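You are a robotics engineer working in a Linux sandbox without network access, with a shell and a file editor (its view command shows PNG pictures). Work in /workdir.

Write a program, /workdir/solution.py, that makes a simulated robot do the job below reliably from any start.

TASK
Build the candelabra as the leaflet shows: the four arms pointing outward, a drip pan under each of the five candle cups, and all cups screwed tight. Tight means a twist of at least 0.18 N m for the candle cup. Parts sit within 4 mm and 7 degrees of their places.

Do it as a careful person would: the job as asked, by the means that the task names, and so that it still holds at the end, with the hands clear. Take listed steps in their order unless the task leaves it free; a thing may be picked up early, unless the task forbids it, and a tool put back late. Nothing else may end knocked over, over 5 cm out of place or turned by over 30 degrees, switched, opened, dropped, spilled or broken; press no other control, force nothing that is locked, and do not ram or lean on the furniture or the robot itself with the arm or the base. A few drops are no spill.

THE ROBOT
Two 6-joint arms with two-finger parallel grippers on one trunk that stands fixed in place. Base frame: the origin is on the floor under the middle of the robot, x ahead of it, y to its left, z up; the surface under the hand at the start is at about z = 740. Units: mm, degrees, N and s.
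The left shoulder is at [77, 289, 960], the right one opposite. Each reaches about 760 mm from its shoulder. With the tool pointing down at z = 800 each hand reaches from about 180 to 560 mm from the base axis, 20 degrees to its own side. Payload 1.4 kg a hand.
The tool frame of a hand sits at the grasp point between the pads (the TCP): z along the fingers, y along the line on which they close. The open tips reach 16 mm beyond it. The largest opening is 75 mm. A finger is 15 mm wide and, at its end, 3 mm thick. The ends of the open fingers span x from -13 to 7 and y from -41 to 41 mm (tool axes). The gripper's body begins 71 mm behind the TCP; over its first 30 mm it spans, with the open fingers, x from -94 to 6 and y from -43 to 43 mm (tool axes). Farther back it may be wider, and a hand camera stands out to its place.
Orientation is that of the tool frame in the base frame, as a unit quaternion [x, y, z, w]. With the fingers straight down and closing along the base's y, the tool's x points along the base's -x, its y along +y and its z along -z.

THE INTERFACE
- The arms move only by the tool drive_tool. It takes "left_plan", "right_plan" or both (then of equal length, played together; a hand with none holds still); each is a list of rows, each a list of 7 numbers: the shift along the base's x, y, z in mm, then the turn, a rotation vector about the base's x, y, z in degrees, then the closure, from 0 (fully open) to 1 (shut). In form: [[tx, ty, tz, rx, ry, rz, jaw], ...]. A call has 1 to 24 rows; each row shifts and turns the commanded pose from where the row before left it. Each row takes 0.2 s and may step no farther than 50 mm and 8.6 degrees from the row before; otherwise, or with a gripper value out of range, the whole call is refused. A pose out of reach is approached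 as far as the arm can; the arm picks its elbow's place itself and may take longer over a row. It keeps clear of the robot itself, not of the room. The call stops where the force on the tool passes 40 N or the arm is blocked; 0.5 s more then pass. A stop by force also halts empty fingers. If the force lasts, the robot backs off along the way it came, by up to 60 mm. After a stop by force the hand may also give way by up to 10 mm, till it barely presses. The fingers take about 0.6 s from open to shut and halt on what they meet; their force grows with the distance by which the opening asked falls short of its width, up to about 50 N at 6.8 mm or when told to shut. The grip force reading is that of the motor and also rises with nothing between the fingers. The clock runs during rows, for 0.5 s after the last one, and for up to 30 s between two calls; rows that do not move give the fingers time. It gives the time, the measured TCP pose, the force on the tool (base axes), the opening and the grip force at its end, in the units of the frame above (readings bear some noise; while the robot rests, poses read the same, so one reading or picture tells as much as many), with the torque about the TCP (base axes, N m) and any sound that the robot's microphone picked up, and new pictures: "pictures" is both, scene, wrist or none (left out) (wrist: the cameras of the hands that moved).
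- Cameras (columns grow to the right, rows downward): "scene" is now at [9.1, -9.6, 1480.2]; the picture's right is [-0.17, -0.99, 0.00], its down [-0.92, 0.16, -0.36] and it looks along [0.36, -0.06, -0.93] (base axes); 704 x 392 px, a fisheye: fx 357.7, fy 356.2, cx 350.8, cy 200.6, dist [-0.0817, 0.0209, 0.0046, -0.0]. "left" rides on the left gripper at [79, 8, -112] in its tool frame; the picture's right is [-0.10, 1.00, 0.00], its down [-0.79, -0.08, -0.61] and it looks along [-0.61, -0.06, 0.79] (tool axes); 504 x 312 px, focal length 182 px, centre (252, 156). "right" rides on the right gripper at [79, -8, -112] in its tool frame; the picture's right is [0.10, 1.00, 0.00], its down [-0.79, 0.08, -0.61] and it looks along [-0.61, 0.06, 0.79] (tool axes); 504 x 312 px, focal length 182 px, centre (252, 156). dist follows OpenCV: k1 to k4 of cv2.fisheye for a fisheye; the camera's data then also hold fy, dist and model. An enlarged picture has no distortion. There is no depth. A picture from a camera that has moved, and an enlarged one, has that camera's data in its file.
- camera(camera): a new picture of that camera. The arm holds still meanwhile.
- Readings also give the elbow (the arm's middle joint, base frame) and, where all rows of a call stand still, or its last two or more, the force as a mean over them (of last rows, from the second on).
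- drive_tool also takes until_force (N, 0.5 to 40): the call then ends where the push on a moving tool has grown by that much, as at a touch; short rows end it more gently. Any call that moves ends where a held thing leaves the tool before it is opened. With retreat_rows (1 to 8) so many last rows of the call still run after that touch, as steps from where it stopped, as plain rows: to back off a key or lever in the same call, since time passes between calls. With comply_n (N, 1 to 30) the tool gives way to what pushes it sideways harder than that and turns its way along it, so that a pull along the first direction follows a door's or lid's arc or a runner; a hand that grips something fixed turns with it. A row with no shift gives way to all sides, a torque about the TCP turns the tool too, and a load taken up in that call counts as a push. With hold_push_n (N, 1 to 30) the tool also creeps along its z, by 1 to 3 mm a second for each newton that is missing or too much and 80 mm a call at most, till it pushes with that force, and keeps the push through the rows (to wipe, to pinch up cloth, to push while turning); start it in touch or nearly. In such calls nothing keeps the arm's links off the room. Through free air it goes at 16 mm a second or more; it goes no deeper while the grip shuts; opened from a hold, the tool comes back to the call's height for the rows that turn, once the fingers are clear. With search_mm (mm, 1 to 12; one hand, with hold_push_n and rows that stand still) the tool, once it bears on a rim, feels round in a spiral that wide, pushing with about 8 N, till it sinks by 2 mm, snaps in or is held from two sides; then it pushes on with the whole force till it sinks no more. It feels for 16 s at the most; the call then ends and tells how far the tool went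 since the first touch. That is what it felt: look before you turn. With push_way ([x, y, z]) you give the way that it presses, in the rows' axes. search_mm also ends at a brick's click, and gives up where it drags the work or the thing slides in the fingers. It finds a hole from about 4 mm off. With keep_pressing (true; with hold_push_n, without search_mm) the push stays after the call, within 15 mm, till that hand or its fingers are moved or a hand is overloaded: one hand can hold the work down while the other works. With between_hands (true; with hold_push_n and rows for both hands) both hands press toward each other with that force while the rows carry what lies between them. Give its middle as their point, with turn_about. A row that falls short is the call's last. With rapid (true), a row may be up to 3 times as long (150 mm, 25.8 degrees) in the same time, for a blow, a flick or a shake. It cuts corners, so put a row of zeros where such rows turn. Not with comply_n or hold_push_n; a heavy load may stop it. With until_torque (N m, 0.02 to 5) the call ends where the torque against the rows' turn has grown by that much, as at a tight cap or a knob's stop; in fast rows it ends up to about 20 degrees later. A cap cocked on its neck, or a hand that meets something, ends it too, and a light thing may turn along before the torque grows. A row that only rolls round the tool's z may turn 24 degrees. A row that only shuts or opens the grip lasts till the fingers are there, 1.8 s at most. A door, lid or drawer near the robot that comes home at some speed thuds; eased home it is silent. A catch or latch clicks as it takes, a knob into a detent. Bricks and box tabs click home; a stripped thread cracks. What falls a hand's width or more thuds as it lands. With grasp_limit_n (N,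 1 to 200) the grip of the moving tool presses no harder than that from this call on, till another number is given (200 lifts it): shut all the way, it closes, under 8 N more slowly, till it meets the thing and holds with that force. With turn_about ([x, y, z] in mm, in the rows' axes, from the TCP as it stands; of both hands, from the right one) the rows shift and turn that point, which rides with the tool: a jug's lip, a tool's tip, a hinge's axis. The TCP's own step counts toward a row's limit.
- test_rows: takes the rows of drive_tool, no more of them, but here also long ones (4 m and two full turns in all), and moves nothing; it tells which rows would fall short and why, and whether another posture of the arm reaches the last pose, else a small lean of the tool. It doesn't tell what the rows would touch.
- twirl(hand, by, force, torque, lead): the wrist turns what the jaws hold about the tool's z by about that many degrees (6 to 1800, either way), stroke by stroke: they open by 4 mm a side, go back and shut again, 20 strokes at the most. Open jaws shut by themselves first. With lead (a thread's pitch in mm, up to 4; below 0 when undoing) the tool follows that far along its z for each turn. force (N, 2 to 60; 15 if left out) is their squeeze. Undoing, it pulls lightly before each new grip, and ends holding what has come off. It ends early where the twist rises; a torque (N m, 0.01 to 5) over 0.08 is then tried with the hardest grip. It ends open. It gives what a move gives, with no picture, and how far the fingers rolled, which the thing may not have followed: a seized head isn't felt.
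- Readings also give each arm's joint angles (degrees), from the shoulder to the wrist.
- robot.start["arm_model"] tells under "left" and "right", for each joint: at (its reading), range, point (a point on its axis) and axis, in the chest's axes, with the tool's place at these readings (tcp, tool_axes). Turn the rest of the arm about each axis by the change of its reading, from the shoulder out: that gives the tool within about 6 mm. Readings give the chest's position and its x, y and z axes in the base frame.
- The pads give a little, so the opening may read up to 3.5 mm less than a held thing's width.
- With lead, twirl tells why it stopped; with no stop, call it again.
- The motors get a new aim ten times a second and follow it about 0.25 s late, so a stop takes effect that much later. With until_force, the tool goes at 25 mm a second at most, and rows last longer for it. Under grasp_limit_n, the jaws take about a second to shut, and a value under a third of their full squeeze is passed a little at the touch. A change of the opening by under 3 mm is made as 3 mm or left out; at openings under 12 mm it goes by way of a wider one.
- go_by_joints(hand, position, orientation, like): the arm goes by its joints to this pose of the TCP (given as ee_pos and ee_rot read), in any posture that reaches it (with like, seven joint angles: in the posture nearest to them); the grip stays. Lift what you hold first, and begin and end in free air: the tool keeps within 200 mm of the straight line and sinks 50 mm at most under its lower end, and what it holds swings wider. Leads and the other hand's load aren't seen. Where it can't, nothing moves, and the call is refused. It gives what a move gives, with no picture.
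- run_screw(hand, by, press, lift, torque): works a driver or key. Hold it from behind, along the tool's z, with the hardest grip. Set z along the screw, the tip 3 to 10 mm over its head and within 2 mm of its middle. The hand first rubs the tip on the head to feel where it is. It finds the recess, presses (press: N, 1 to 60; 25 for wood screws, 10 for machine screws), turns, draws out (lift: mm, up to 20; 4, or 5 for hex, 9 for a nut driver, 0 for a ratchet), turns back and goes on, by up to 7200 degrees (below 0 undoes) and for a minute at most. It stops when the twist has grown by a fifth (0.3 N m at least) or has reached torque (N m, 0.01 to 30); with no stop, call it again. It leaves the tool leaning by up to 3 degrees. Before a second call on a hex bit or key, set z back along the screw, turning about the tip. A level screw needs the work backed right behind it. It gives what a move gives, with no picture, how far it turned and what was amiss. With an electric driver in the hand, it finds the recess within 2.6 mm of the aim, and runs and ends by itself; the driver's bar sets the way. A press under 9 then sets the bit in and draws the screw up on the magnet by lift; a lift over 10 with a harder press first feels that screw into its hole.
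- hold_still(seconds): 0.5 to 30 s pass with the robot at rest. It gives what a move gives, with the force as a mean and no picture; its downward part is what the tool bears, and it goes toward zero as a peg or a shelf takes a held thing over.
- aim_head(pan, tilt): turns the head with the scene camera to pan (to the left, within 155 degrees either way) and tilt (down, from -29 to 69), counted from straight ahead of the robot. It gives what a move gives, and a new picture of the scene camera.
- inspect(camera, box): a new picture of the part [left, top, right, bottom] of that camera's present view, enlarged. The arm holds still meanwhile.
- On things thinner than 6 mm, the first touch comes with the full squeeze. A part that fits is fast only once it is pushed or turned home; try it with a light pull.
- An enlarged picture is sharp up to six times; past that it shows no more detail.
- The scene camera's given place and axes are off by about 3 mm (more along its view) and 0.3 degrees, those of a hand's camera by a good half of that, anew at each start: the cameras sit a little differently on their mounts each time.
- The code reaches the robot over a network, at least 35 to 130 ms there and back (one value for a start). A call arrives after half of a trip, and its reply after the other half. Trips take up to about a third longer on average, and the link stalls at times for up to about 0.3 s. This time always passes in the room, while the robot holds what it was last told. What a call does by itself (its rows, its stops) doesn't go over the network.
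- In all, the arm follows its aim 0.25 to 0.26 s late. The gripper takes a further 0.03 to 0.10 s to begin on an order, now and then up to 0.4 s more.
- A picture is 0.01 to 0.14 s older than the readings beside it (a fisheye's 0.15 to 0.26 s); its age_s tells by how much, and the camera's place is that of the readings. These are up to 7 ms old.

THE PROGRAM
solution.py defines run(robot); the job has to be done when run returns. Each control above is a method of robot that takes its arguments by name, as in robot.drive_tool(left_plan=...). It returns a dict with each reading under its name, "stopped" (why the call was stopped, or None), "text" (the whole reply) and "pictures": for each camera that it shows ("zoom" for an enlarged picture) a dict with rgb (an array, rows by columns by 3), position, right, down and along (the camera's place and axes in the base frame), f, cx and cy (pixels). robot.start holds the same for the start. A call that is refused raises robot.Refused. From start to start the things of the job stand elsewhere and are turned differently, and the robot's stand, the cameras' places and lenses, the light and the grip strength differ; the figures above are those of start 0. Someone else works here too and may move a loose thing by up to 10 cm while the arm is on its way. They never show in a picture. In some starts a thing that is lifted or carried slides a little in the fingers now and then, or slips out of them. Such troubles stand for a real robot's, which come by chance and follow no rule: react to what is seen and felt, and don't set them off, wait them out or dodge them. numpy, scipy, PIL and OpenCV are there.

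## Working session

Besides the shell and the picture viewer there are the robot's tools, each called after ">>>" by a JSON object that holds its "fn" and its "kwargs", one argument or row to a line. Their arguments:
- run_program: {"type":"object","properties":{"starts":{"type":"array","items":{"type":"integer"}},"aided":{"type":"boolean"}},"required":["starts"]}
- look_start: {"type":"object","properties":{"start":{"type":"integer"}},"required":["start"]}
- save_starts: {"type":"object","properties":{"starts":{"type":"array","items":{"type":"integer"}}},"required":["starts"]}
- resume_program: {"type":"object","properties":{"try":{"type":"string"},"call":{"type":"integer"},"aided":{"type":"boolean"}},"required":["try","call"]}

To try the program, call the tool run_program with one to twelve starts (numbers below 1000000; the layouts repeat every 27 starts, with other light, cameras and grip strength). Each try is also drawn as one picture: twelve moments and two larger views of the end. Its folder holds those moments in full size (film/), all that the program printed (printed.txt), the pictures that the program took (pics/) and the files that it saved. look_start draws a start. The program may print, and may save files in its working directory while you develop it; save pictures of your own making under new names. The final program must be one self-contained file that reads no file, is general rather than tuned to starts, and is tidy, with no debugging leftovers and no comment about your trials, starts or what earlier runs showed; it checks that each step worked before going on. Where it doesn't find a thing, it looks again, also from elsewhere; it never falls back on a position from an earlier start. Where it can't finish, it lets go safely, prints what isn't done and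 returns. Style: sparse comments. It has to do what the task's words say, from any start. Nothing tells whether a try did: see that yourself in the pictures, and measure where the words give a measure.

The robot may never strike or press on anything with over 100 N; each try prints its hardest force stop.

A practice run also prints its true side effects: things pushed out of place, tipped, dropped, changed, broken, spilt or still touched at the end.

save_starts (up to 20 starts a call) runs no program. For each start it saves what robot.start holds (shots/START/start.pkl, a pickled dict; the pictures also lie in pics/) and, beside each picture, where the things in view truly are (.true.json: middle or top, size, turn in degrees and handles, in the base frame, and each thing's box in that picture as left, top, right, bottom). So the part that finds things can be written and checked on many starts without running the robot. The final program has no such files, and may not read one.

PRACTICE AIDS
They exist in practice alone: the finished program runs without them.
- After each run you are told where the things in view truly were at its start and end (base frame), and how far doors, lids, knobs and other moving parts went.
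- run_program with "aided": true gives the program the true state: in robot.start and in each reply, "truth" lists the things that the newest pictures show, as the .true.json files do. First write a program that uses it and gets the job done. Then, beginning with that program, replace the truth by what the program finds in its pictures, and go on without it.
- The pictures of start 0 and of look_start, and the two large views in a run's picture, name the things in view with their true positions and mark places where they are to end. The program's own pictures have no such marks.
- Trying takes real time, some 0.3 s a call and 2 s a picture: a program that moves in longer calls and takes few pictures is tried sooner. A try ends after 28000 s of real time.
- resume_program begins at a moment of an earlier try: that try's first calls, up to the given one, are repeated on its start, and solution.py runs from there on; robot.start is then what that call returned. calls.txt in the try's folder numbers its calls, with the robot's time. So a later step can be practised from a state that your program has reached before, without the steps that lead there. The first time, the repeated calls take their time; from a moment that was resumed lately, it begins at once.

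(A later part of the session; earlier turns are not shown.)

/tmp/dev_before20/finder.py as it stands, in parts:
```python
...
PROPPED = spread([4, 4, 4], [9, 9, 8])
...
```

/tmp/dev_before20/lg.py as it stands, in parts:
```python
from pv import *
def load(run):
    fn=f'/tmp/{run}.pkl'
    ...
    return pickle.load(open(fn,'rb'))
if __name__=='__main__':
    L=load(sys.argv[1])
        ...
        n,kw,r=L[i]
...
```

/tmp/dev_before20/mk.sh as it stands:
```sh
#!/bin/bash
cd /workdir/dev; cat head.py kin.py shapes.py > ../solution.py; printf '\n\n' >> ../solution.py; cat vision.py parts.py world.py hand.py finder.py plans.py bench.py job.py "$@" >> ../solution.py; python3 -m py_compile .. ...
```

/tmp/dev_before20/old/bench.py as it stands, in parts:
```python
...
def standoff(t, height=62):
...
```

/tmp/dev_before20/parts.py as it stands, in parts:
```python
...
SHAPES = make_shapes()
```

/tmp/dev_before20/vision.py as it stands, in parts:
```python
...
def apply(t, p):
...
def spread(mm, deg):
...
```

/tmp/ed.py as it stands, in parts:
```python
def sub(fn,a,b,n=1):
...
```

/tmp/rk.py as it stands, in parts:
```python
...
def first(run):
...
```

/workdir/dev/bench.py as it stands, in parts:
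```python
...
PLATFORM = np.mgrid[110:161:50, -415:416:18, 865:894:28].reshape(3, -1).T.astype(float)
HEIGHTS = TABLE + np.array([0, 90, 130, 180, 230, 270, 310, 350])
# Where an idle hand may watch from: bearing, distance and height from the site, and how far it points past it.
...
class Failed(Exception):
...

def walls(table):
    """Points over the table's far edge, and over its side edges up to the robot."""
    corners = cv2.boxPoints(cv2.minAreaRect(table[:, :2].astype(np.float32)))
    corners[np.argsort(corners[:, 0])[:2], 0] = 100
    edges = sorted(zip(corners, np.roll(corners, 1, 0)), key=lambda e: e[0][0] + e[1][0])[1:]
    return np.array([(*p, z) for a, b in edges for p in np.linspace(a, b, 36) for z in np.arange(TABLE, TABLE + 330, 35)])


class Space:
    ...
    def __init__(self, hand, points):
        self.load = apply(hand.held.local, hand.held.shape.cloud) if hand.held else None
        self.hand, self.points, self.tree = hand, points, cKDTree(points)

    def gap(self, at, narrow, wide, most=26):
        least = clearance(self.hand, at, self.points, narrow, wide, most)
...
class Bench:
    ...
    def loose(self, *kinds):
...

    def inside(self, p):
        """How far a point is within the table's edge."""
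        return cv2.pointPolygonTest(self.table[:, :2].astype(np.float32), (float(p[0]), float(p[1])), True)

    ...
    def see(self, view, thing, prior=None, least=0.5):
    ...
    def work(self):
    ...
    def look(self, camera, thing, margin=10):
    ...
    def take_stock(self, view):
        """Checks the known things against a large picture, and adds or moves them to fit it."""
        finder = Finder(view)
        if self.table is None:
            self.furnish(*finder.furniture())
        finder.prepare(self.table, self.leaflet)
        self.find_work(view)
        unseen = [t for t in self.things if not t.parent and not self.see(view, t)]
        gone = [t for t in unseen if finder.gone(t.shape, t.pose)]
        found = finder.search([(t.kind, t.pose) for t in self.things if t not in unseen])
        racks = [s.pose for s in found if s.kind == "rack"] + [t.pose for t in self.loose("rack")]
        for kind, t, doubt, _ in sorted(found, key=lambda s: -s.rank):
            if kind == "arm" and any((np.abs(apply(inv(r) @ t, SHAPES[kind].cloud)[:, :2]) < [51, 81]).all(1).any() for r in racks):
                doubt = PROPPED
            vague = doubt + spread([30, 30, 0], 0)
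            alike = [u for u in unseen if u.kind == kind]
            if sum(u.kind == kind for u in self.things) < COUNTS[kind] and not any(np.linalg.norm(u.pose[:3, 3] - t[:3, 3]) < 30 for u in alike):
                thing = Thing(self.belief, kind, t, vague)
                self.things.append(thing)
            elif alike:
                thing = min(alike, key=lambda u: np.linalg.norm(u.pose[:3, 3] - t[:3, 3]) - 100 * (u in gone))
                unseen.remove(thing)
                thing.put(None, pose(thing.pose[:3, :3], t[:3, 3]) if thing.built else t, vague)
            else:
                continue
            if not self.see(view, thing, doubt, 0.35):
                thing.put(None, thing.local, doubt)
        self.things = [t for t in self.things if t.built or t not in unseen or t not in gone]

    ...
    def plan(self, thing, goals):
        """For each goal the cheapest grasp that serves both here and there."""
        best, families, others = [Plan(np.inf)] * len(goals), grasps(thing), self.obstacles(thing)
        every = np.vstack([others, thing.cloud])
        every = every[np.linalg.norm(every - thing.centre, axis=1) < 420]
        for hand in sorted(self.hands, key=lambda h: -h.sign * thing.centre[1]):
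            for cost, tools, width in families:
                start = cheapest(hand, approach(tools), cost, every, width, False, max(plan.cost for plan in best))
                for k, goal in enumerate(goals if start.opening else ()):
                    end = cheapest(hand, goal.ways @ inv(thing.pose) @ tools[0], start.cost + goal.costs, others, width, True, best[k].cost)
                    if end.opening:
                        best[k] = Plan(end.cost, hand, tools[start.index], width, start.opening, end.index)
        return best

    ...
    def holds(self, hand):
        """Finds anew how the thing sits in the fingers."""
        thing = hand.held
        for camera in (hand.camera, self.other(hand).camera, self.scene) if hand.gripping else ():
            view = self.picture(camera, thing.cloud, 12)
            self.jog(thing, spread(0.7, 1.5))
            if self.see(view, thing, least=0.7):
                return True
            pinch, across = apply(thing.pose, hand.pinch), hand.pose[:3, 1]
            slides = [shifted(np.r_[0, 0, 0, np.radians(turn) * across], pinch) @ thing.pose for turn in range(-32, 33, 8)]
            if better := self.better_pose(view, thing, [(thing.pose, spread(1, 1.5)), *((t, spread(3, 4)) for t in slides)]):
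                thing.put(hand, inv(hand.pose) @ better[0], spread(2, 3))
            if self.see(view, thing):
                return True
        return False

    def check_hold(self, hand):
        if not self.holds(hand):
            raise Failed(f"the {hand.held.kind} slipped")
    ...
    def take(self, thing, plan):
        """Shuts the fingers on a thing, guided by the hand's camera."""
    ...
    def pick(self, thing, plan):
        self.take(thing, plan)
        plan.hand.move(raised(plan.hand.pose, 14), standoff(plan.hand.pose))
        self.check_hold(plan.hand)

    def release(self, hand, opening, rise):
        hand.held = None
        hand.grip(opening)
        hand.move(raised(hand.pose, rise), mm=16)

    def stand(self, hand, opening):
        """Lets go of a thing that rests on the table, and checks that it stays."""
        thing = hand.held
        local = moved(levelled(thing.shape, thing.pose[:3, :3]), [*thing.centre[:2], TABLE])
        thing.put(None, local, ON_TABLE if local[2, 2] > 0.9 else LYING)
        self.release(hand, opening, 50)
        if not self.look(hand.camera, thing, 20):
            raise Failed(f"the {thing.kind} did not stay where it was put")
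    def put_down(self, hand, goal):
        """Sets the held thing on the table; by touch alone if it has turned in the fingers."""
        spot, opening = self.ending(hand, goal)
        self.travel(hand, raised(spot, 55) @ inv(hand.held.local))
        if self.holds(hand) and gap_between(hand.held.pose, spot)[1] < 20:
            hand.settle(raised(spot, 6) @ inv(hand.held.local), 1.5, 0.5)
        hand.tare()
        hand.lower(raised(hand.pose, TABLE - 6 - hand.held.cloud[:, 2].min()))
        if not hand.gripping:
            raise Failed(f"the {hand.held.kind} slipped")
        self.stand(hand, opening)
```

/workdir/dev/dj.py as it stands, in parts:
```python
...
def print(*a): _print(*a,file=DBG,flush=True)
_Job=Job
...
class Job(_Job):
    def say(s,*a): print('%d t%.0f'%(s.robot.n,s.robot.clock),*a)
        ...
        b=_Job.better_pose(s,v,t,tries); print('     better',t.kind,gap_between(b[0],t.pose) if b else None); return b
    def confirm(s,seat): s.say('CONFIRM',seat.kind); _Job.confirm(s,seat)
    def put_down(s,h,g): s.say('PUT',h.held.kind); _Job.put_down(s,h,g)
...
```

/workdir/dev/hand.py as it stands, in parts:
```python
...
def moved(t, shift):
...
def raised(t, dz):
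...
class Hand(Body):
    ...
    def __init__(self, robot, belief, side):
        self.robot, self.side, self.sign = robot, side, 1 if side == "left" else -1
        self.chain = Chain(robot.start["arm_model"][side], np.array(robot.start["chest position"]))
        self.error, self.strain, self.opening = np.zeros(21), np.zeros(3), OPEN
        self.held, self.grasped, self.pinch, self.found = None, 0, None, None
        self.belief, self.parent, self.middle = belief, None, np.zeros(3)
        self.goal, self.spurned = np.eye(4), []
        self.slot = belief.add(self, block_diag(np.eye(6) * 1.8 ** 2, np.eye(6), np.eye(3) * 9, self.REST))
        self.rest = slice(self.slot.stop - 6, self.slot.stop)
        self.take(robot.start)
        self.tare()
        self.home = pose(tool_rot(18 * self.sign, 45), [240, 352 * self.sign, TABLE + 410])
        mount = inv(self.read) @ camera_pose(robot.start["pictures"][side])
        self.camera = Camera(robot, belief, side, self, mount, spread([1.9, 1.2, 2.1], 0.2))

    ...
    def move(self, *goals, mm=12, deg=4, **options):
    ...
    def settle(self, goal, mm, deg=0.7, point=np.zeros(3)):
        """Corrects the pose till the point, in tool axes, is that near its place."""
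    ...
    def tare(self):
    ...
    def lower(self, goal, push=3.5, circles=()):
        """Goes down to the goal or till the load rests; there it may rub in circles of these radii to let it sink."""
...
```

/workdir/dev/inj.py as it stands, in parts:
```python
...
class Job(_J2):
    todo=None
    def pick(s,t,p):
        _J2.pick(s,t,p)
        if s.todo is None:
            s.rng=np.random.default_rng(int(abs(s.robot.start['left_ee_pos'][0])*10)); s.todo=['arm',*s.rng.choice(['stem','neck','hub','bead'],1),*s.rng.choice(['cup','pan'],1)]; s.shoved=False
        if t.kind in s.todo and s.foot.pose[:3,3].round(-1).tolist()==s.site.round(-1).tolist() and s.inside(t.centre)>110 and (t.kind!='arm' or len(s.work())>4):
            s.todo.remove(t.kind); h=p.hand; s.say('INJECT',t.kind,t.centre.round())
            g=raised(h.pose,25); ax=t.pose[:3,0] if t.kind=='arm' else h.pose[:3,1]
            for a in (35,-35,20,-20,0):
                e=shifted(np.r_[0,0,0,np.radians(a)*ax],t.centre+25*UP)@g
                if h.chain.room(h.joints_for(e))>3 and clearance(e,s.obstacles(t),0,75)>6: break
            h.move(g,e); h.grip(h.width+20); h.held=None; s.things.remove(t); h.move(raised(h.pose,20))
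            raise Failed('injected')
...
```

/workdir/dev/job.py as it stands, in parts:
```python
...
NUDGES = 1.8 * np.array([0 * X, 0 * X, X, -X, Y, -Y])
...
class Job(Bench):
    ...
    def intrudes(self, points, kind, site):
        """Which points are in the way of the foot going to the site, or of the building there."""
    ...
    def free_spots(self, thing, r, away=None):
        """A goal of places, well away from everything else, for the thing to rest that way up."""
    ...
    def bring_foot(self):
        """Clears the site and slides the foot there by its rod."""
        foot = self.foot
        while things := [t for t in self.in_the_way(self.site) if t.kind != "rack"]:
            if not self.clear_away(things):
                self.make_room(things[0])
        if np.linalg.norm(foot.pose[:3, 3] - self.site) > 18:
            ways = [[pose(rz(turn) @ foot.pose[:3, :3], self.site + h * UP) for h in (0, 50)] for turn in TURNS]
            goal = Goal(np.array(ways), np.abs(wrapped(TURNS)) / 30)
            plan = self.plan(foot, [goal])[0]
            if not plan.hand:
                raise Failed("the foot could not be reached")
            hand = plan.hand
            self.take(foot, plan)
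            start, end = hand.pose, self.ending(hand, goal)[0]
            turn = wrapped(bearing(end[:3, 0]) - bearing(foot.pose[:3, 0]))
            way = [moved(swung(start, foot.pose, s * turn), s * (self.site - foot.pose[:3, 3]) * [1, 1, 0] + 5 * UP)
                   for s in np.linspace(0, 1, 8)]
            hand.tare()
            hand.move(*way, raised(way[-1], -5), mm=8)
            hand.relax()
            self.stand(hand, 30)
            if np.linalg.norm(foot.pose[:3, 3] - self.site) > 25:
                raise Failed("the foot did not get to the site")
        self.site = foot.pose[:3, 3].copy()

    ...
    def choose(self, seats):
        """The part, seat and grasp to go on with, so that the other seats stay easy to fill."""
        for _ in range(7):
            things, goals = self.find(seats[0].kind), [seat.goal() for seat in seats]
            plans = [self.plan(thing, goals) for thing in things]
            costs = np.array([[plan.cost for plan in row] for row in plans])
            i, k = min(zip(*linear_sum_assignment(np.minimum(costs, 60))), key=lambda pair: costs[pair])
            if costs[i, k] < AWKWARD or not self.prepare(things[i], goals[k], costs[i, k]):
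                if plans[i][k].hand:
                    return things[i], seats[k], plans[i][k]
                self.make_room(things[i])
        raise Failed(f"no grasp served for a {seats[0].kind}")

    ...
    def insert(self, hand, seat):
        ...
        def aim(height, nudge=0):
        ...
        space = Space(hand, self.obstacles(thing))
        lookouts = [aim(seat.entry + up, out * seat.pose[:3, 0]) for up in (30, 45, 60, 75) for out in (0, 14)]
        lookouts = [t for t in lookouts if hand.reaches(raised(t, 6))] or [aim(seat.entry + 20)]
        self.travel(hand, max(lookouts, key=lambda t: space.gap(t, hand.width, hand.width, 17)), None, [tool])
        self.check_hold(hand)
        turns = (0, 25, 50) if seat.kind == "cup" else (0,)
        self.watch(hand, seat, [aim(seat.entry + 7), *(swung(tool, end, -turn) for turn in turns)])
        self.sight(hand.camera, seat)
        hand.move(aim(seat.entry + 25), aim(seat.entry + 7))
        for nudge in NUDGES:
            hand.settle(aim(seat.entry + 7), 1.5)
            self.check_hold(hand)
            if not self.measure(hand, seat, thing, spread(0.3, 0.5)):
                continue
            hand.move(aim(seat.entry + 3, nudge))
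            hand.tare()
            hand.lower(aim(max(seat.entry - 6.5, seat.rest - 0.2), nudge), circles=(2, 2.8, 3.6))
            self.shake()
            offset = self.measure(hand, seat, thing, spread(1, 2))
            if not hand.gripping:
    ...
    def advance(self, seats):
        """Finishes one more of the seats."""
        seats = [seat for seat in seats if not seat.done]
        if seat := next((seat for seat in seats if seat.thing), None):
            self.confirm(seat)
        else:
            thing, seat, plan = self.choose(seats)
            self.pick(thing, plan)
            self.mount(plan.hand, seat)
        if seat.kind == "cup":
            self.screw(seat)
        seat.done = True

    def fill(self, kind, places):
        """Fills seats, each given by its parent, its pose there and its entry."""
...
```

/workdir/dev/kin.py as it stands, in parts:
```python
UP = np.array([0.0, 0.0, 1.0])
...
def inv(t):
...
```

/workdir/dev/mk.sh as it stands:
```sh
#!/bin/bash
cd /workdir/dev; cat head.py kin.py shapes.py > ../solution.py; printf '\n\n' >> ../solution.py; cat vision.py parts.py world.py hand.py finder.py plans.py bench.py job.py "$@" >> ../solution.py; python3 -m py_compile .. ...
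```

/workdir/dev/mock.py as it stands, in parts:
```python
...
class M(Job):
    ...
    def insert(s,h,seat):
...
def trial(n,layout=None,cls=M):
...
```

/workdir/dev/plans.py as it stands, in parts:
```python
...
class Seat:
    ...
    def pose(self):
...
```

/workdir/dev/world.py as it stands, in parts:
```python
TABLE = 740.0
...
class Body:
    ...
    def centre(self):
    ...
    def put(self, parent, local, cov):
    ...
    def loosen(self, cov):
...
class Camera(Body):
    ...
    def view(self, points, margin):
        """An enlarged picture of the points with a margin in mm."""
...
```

```bash
cd /workdir/dev; mkdir -p old27; cp *.py old27/; python3 - <<'E'
exec(open('/tmp/ed.py').read())
sub('bench.py','''def walls(table):''','''def over_rack(rack, points):
    return (np.abs(apply(inv(rack), points)[..., :2]) < [51, 81]).all(-1)


def walls(table):''')
sub('bench.py','''            if kind == "arm" and any((np.abs(apply(inv(r) @ t, SHAPES[kind].cloud)[:, :2]) < [51, 81]).all(1).any() for r in racks):
                doubt = PROPPED
''','''            if kind == "arm" and (share := max((over_rack(r, apply(t, SHAPES[kind].cloud)).mean() for r in racks), default=0)):
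                ray, doubt = view.at[:3, 3] - t[:3, 3], PROPPED
                if share > 0.3 and t[2, 2] > 0.9:
                    t = moved(t, ray / ray[2] * max(0, TABLE + RACK_RISE - t[2, 3]))
''')
sub('bench.py','''HEIGHTS = TABLE''','''RACK_RISE = 7.0
HEIGHTS = TABLE''')
sub('bench.py','''        every = every[np.linalg.norm(every - thing.centre, axis=1) < 420]
''','''        every = every[np.linalg.norm(every - thing.centre, axis=1) < 420]
        # An arm that stands across a slot jams in it unless it is lifted near its peg.
        if (rack := self.rack_under(thing.pose[:3, 3])) and abs(rack.pose[:3, 0] @ thing.pose[:3, 0]) < 0.9:
            families = [(cost + 15 * (width > 10), tools, width) for cost, tools, width in families]
''')
sub('bench.py','''    def inside(self, p):''','''    def rack_under(self, points):
        return next((rack for rack in self.loose("rack") if over_rack(rack.pose, points).any()), None)

    def inside(self, p):''')
sub('bench.py','''        self.take(thing, plan)
        plan.hand.move(raised(plan.hand.pose, 14), standoff(plan.hand.pose))
        self.check_hold(plan.hand)
''','''        self.take(thing, plan)
        hand, tool, place = plan.hand, plan.hand.pose, thing.pose
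        if rack := self.rack_under(thing.cloud):
            hand.move(raised(tool, 24), standoff(tool), mm=5)
            rack.loosen(spread([3, 3, 0], [0, 0, 3]))
            if not any(self.look(camera, rack) for camera in (hand.camera, self.scene)):
                hand.move(raised(tool, 24), mm=5, until_force=12)
                hand.tare()
                hand.lower(tool)
                thing.put(None, place, PROPPED)
                self.release(hand, plan.opening, 50)
                raise Failed(f"the {thing.kind} stuck in the rack")
        else:
            hand.move(raised(tool, 14), standoff(tool))
        self.check_hold(hand)
''')
sub('bench.py','''        """Sets the held thing on the table; by touch alone if it has turned in the fingers."""''','''        """Sets the held thing on the table by touch."""''')
sub('bench.py','''hand.settle(raised(spot, 6) @ inv(hand.held.local), 1.5, 0.5)''','''hand.settle(raised(spot, 50) @ inv(hand.held.local), 1.5, 0.5)''')
sub('job.py','''        """Clears the site and slides the foot there by its rod."""
        foot = self.foot
''','''        """Clears the site and slides the foot there by its rod; once it bears the hub, it stays where it is."""
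        foot = self.foot
        if any(t.kind == "hub" for t in self.work()):
            self.site = foot.pose[:3, 3].copy()
''')
sub('job.py','''        seats = [seat for seat in seats if not seat.done]
''','''        seats = [seat for seat in seats if not seat.done]
        if np.linalg.norm(self.foot.pose[:3, 3] - self.site) > 18:
            self.bring_foot()
''')
sub('job.py','''            i, k = min(zip(*linear_sum_assignment(np.minimum(costs, 60))), key=lambda pair: costs[pair])
''','''            clear = [not self.intrudes(thing.cloud, "arm", self.site).any() for thing in things]
            i, k = min(zip(*linear_sum_assignment(np.minimum(costs, 60))), key=lambda pair: (clear[pair[0]], costs[pair]))
''')
sub('job.py','''        """The part, seat and grasp to go on with, so that the other seats stay easy to fill."""''','''        """The part, seat and grasp to go on with, so that the other parts stay easy to take and to fit."""''')
sub('job.py','''        hand.move(aim(seat.entry + 25), aim(seat.entry + 7))
        for nudge in NUDGES:
            hand.settle(aim(seat.entry + 7), 1.5)
''','''        stopped = hand.move(aim(seat.entry + 25), aim(seat.entry + 7))
        for nudge in NUDGES:
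            if stopped or not hand.settle(aim(seat.entry + 7), 1.5):
                raise Failed(f"the {thing.kind} met something over its seat")
''')
E
cat /tmp/ed.py; cat > /tmp/rk2.py <<'E'
exec(open('/tmp/rk.py').read().split("if __name__")[0])
for run in sys.argv[1:]:
    j,r=first(run); rack=j.loose('rack')[0]
    j.foot=j.loose('foot')[0]
    for t in j.loose('arm'):
        if j.rack_under(t.cloud):
            goal=j.free_spots(t,t.pose[:3,:3]); p=j.plan(t,[goal])[0]
            print(run,t.centre.round(1),t.pose[2,2].round(3),'cost %.1f'%p.cost,p.width,p.hand and p.hand.side,p.hand and (inv(t.pose)@p.tool)[:3,3].round())
E
python3 /tmp/rk2.py 027_start66 023_start39 027_start57 027_start69 027_start72 027_start90 026_start54
```

```text
def sub(fn,a,b,n=1):
    s=open('/workdir/dev/'+fn).read()
    assert s.count(a)>=1,(fn,a)
    assert n==0 or s.count(a)==n,(fn,a,s.count(a))
    open('/workdir/dev/'+fn,'w').write(s.replace(a,b))
027_start66 [327.2 431.7 772.9] 1.0 cost 17.3 7.2 left [25.  0. 33.]
023_start39 [336.7 431.5 772.7] 1.0 cost 16.7 7.2 left [25. -0. 33.]
027_start57 [436.4 237.3 766. ] 1.0 cost 14.0 16 left [59. -2. 42.]
027_start57 [329.8 265.5 772.3] 1.0 cost 13.4 7.2 left [25. -0. 33.]
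027_start69 [514.8 207.2 773.1] 1.0 cost 13.9 7.2 left [26.  0. 33.]
027_start72 [389.3 285.8 774. ] 1.0 cost 9.2 7.2 left [25.  0. 33.]
027_start90 [431.6 346.5 772.8] 1.0 cost 10.5 7.2 left [17.  0. 33.]
```

```bash
cd /workdir/dev; python3 - <<'E'
exec(open('/tmp/ed.py').read())
sub('bench.py','''        self.load = apply(hand.held.local, hand.held.shape.cloud) if hand.held else None
''','''        self.load = apply(hand.held.local, hand.held.shape.cloud) if hand.held else None
        if hand.held and hand.droop:
            self.load = np.vstack([self.load, self.load + hand.droop * UP])
''')
sub('bench.py','''        """Finds anew how the thing sits in the fingers."""
        thing = hand.held
''','''        """Finds anew how the thing sits in the fingers; if it is not seen there, it may hang lower."""
        thing, hand.droop = hand.held, 0
''')
sub('bench.py','''            if self.see(view, thing):
                return True
        return False

    def check_hold''','''            if self.see(view, thing):
                return True
        hand.droop = thing.shape.radius
        return False

    def check_hold''')
sub('hand.py','''        self.held, self.grasped, self.pinch, self.found = None, 0, None, None
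''','''        self.held, self.grasped, self.pinch, self.found, self.droop = None, 0, None, None, 0
''')
E
python3 - <<'E'
import sys; sys.path.insert(0,'/workdir/dev')
from lg import *
print({k:round(s.radius,1) for k,s in SHAPES.items()})
E
cat mock.py | head -120
```

```text
{'foot': np.float64(107.0), 'stem': np.float64(25.5), 'bead': np.float64(17.9), 'hub': np.float64(26.2), 'neck': np.float64(26.5), 'pan': np.float64(24.8), 'cup': np.float64(22.0), 'arm': np.float64(44.9), 'rack': np.float64(94.8)}
from pv import *
import builtins
use('hand','finder','plans','bench','job')
D=pickle.load(open('sight.pkl','rb'))
def furn(n):
    fn=f'/tmp/furn{n}.pkl'
    if not os.path.exists(fn):
        v=pano(n); pickle.dump((Finder(v).furniture(),v.robot.start),open(fn,'wb'))
    return pickle.load(open(fn,'rb'))
class Robot:
    class Refused(Exception): pass
    def __init__(s,start):
        s.start=start; s.r={k:v for k,v in start.items() if k!='pictures'}; s.clock=0; s.n=0; s.cmd={}; s.low=99
    def drive_tool(s,rapid=False,**kw):
        side='left' if 'left_plan' in kw else 'right'; h=s.job.hands[side=='right']; c=s.cmd.get(side,h.read); J=s.job; s.n+=1; s.clock+=.5
        pts=np.vstack([J.obstacles(h.held),J.other(h).bulk(J.other(h).pose)]); g=99; rm=99; stopped=None; w=h.width
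        for row in kw[side+'_plan']:
            k=3 if rapid else 1; assert np.linalg.norm(row[:3])<=50*k and np.linalg.norm(row[3:6])<=8.6*k,row
            t=c=s.cmd[side]=pose(rot(np.radians(row[3:6]))@c[:3,:3],c[:3,3]+row[:3]); s.clock+=.2
            w=75*(1-row[6]) or s.width
            if h.held and h.held.kind!='foot':
                p=t@h.held.local; floor=TABLE
                if J.seat and np.linalg.norm(J.seat.pose[:2,3]-p[:2,3])<3: floor=J.seat.pose[2,3]+CUP_REST*(J.seat.kind=='cup')
                low=apply(p,h.held.shape.cloud)[:,2].min() if floor==TABLE else p[2,3]
                if low<floor: t=raised(t,floor-low)
            if (row[6]<1 or h.held) and clearance(h,t,pts,w,w,20)<g: g=clearance(h,t,pts,w,w,20); gt=t,w
            q=h.chain.solve(t); s.low=min(s.low,q[2]); rm=min(rm,(h.chain.wall-35-h.sign*h.chain.limb(q)[1,1])); rm=min(rm,np.nan_to_num(np.minimum(q-h.chain.range[:,0],h.chain.range[:,1]-q),nan=-99).min())
        if g<1 or rm<-1: print('    !! gap %.1f room %.0f'%(g,rm),side,gt[0][:3,3].round(),min([(clearance(h,gt[0],p,gt[1],gt[1]),k) for k,p in [('hand',J.other(h).bulk(J.other(h).pose)),('fix',J.fixtures)]+[(u.kind,u.cloud) for u in J.things if u is not h.held]])[1],'from',h.pose[:3,3].round(),'to',t[:3,3].round(),'other',J.other(h).pose[:3,3].round(),J.log[-1:],[f.name for f in traceback.extract_stack()[-6:-2]])
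        if rm==-99: q=h.q
        Q=np.zeros(7); Q[JOINTS]=q
        s.r.update({side+'_ee_pos':t[:3,3],side+'_ee_rot':Rot.from_matrix(t[:3,:3]).as_quat(),side+'_joint angles':Q,side+'_gripper_width':w,side+'_torque':[0,0,.3*(w<35)],side+'_ft_force':[0,0,3*(t-c)[2,3]],'stopped':stopped,'text':''})
        return dict(s.r)
    def hold_still(s,seconds): s.clock+=seconds; return dict(s.r)
import traceback
class M(Job):
    seat=None; troubles=0
    def rematch(s,*a): pass
    def jog(s,*a): pass
    def calibrate(s,h): pass
    def picture(s,*a): return None
    def see(s,*a,**k): return True
    see_work=see
    def survey(s):
        for hand in s.hands: s.retire(hand,hand.home)
        if s.table is None:
            s.furnish(*s.furn)
            s.things=[Thing(s.belief,k,t,ON_TABLE) for k,t in s.layout]
    def recover(s):
        print('    RECOVER',s.err); 
        s.troubles+=1
        if s.troubles>2: raise KeyError('mock')
        Job.recover(s)
    def persist(s,step,*a):
        def f(*a):
            try: return step(*a)
            except Failed as e: s.err=(str(e),[f.name for f in traceback.extract_tb(e.__traceback__)][1:]); raise
        return Job.persist(s,f,*a)
    def take(s,t,p):
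        s.robot.width=p.width; s.seat=None
        s.log.append('%s%s%.0f/%.0f%s'%(t.kind,p.hand.side[0].upper(),np.degrees(np.arccos(-p.tool[2,2])),p.cost,'*' if p.opening-p.width<12 else '')); Job.take(s,t,p)
    def put_down(s,h,g): t=h.held; Job.put_down(s,h,g); s.log[-1]+='>'+'_'*int(t.pose[2,2]<.9)
    def insert(s,h,seat):
        s.seat=seat; o=Job.insert(s,h,seat); d=seat.offset(h.held)[1]
        if d>5: s.log[-1]+='v%.0f'%d
        return o
    def shove(s,t):
        a=t.centre; h=Job.shove(s,t)
        if h: t.local=swung(t.local,pose(np.eye(3),t.centre),np.random.uniform(-40,40)); s.log.append('SHOVE%s%s'%(h.side[0],(t.centre-a)[:2].round()))
        return h
    def run_along(s,h,r,o):
        if h.held and r.poses[-1][2,3]>h.pose[2,3]+60:
            risk=sum(np.exp(-max(0,s.inside(t[:3,3]))/(.7*(t[2,3]-765))) for t in r.poses); k=[t[2,3]>h.pose[2,3]+55 for t in r.poses].index(True)
            s.risks.append((risk,len(r.poses),k,s.inside(r.poses[k][:3,3]),r.lack))
        Job.run_along(s,h,r,o)
    risks=[]
    def stroke(s,c):
        h,T=Job.stroke(s,c); s.robot.width=29; s.log.append('(%s %.0f %.0f)'%(h.side[0],np.degrees(np.arccos(-T[0][2,2])),gap_between(T[0],T[1])[1]*(len(T)-1))); return h,T
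def trial(n,layout=None,cls=M):
    f,start=furn(n); r=Robot(start); j=cls(r); r.job=j; j.furn=f; j.layout=layout or D[n]; j.log=[]; t0=time.time()
    try: j.build(); ok='ok'
    except (Failed,KeyError) as e: ok='FAILED '+str(e)
    print(n,ok,'el %.0f'%r.low,'site',j.site[:2].round(),'%ds robot %d calls %ds cpu'%(r.clock,r.n,time.time()-t0),' '.join(j.log),flush=True); R=np.array(j.risks); print('   inside %.0f'%j.inside(j.site),'risk,n,k,inside,lack',R.mean(0).round(1),'rise inside',R[:,3].round()); j.risks.clear(); return j
if __name__=='__main__':
    for n in map(int,sys.argv[1:]) if len(sys.argv)>1 else STARTS: trial(n)
```

```bash
cd /workdir/dev; cat > mock3.py <<'E'
from mock import *
class M3(M):
    done=False
    def insert(s,h,seat):
        if seat.kind==KIND and not s.done:
            s.done=True; s.foot.local=moved(s.foot.local,SH); raise Failed('foot moved')
        return M.insert(s,h,seat)
n=int(sys.argv[1]); KIND=sys.argv[2]; SH=np.array([float(sys.argv[3]),float(sys.argv[4]),0])
trial(n,cls=M3)
E
(python3 mock3.py 2 stem 46 -28 > /tmp/m1.txt 2>&1; python3 mock3.py 3 hub -20 60 >> /tmp/m1.txt 2>&1) & (python3 mock.py 12 > /tmp/m2.txt 2>&1; python3 mock3.py 9 arm 30 20 >> /tmp/m2.txt 2>&1); wait; cat /tmp/m1.txt /tmp/m2.txt
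```

```text
    RECOVER ('foot moved', ['advance', 'mount', 'insert'])
    !! gap -2.8 room 4 right [ 263. -246. 1116.] hand from [ 182. -239. 1035.] to [ 325. -243. 1109.] other [314. -23. 916.] ['armL30/8'] ['retire', 'run_along', 'run_along', 'follow']
2 ok el 35 site [360.  15.] 1078s robot 642 calls 108s cpu panR15/4> panR15/4> armL20/9> cupL10/4> footL40/2 stemL45/8> footR40/2 stemL45/7v40 beadL35/2v8 hubL25/2 armL30/3 armL15/4 armL30/8 armR20/10 neckL20/4 panR15/0 cupL15/4 (l 10 170) panR15/0 panR15/0 panR15/0 panR25/6 cupL10/5 (l 10 170) cupR15/5 (r 10 170) cupR5/7 (r 10 170) cupR50/13 (r 10 170)
   inside 150 risk,n,k,inside,lack [  5.7  27.1  11.1 203.1   0.8] rise inside [254. 254. 238. 238. 254.  52.  79. 238. 237. 238. 237. 257. 238.  10.  71. 267. 257. 238.]
    RECOVER ('foot moved', ['advance', 'mount', 'insert'])
3 ok el 43 site [360.  -0.] 1035s robot 627 calls 80s cpu panR15/5> panR15/4> panR15/5> cupR10/4> footR40/2 stemL45/6v40 beadL35/2v8 hubL40/9*> footR40/5 hubL20/2 armL30/3 armR10/9 armL20/11 armL20/11 neckL20/5 panR15/0 cupR15/4 (r 10 170) panR15/0 panR15/0 panR15/0 panL15/0 cupR15/4 (r 10 170) cupR15/4 (r 10 170) cupR10/5 (r 10 170) cupR40/11 (l 10 170)
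   inside 153 risk,n,k,inside,lack [  4.7  26.9  11.5 220.5   0.9] rise inside [256. 256. 256. 241. 132. 191. 177. 241. 240. 240. 240. 240. 241.  57. 241. 240. 240. 240.]
12 ok el 47 site [360.   0.] 1025s robot 625 calls 68s cpu panL15/4> panR15/4> cupR10/5> cupR10/6> cupR10/5> footL40/2 stemR40/6v48 beadL35/2v8 hubL20/2 armL15/3 armR35/5 armL15/7 armL30/14 neckL20/5 panL15/0 cupR15/4 (r 10 170) panR15/0 panR15/0 panR20/2 panR10/8 cupR10/3 (r 10 170) cupR15/4 (r 10 170) cupR15/4 (r 10 170) cupR35/9 (l 10 170)
   inside 150 risk,n,k,inside,lack [  4.4  27.3  12.3 230.7   0.5] rise inside [174. 254. 254. 238. 146. 238. 238. 238. 238. 238. 238. 238. 259. 286. 238. 239. 238. 163.]
    RECOVER ('foot moved', ['advance', 'mount', 'insert'])
9 ok el 45 site [390.  50.] 973s robot 600 calls 68s cpu panR15/4> footL40/2 stemR45/6v40 beadL35/2v8 hubL40/9v8 armL30/4> cupL10/5> armL30/2 armL15/7 armL15/9 armL2/44>_ armL15/23 neckL20/4 panR20/1 cupL15/4 (l 10 170) panR15/0 panR20/1 panL10/3 panL30/3 cupL15/4 (l 10 170) cupR10/4 (r 10 170) cupR20/5 (r 25 140) cupR35/7 (l 10 170)
   inside 130 risk,n,k,inside,lack [  5.9  26.7  10.7 204.7   0.2] rise inside [122. 233. 233. 233. 233. 236.  95. 236. 239. 236. 239. 155. 217. 294.  62. 162. 219. 240.]
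```

```bash
cd /workdir/dev; python3 - <<'E'
exec(open('/tmp/ed.py').read())
sub('dj.py','''    def confirm(s,seat):''','''    def pick(s,t,p):
        if s.rack_under(t.cloud): s.say('RACKED',t.kind)
        _Job.pick(s,t,p)
    def confirm(s,seat):''')
E
./mk.sh rec.py dj.py
```

```text
(no output)
```

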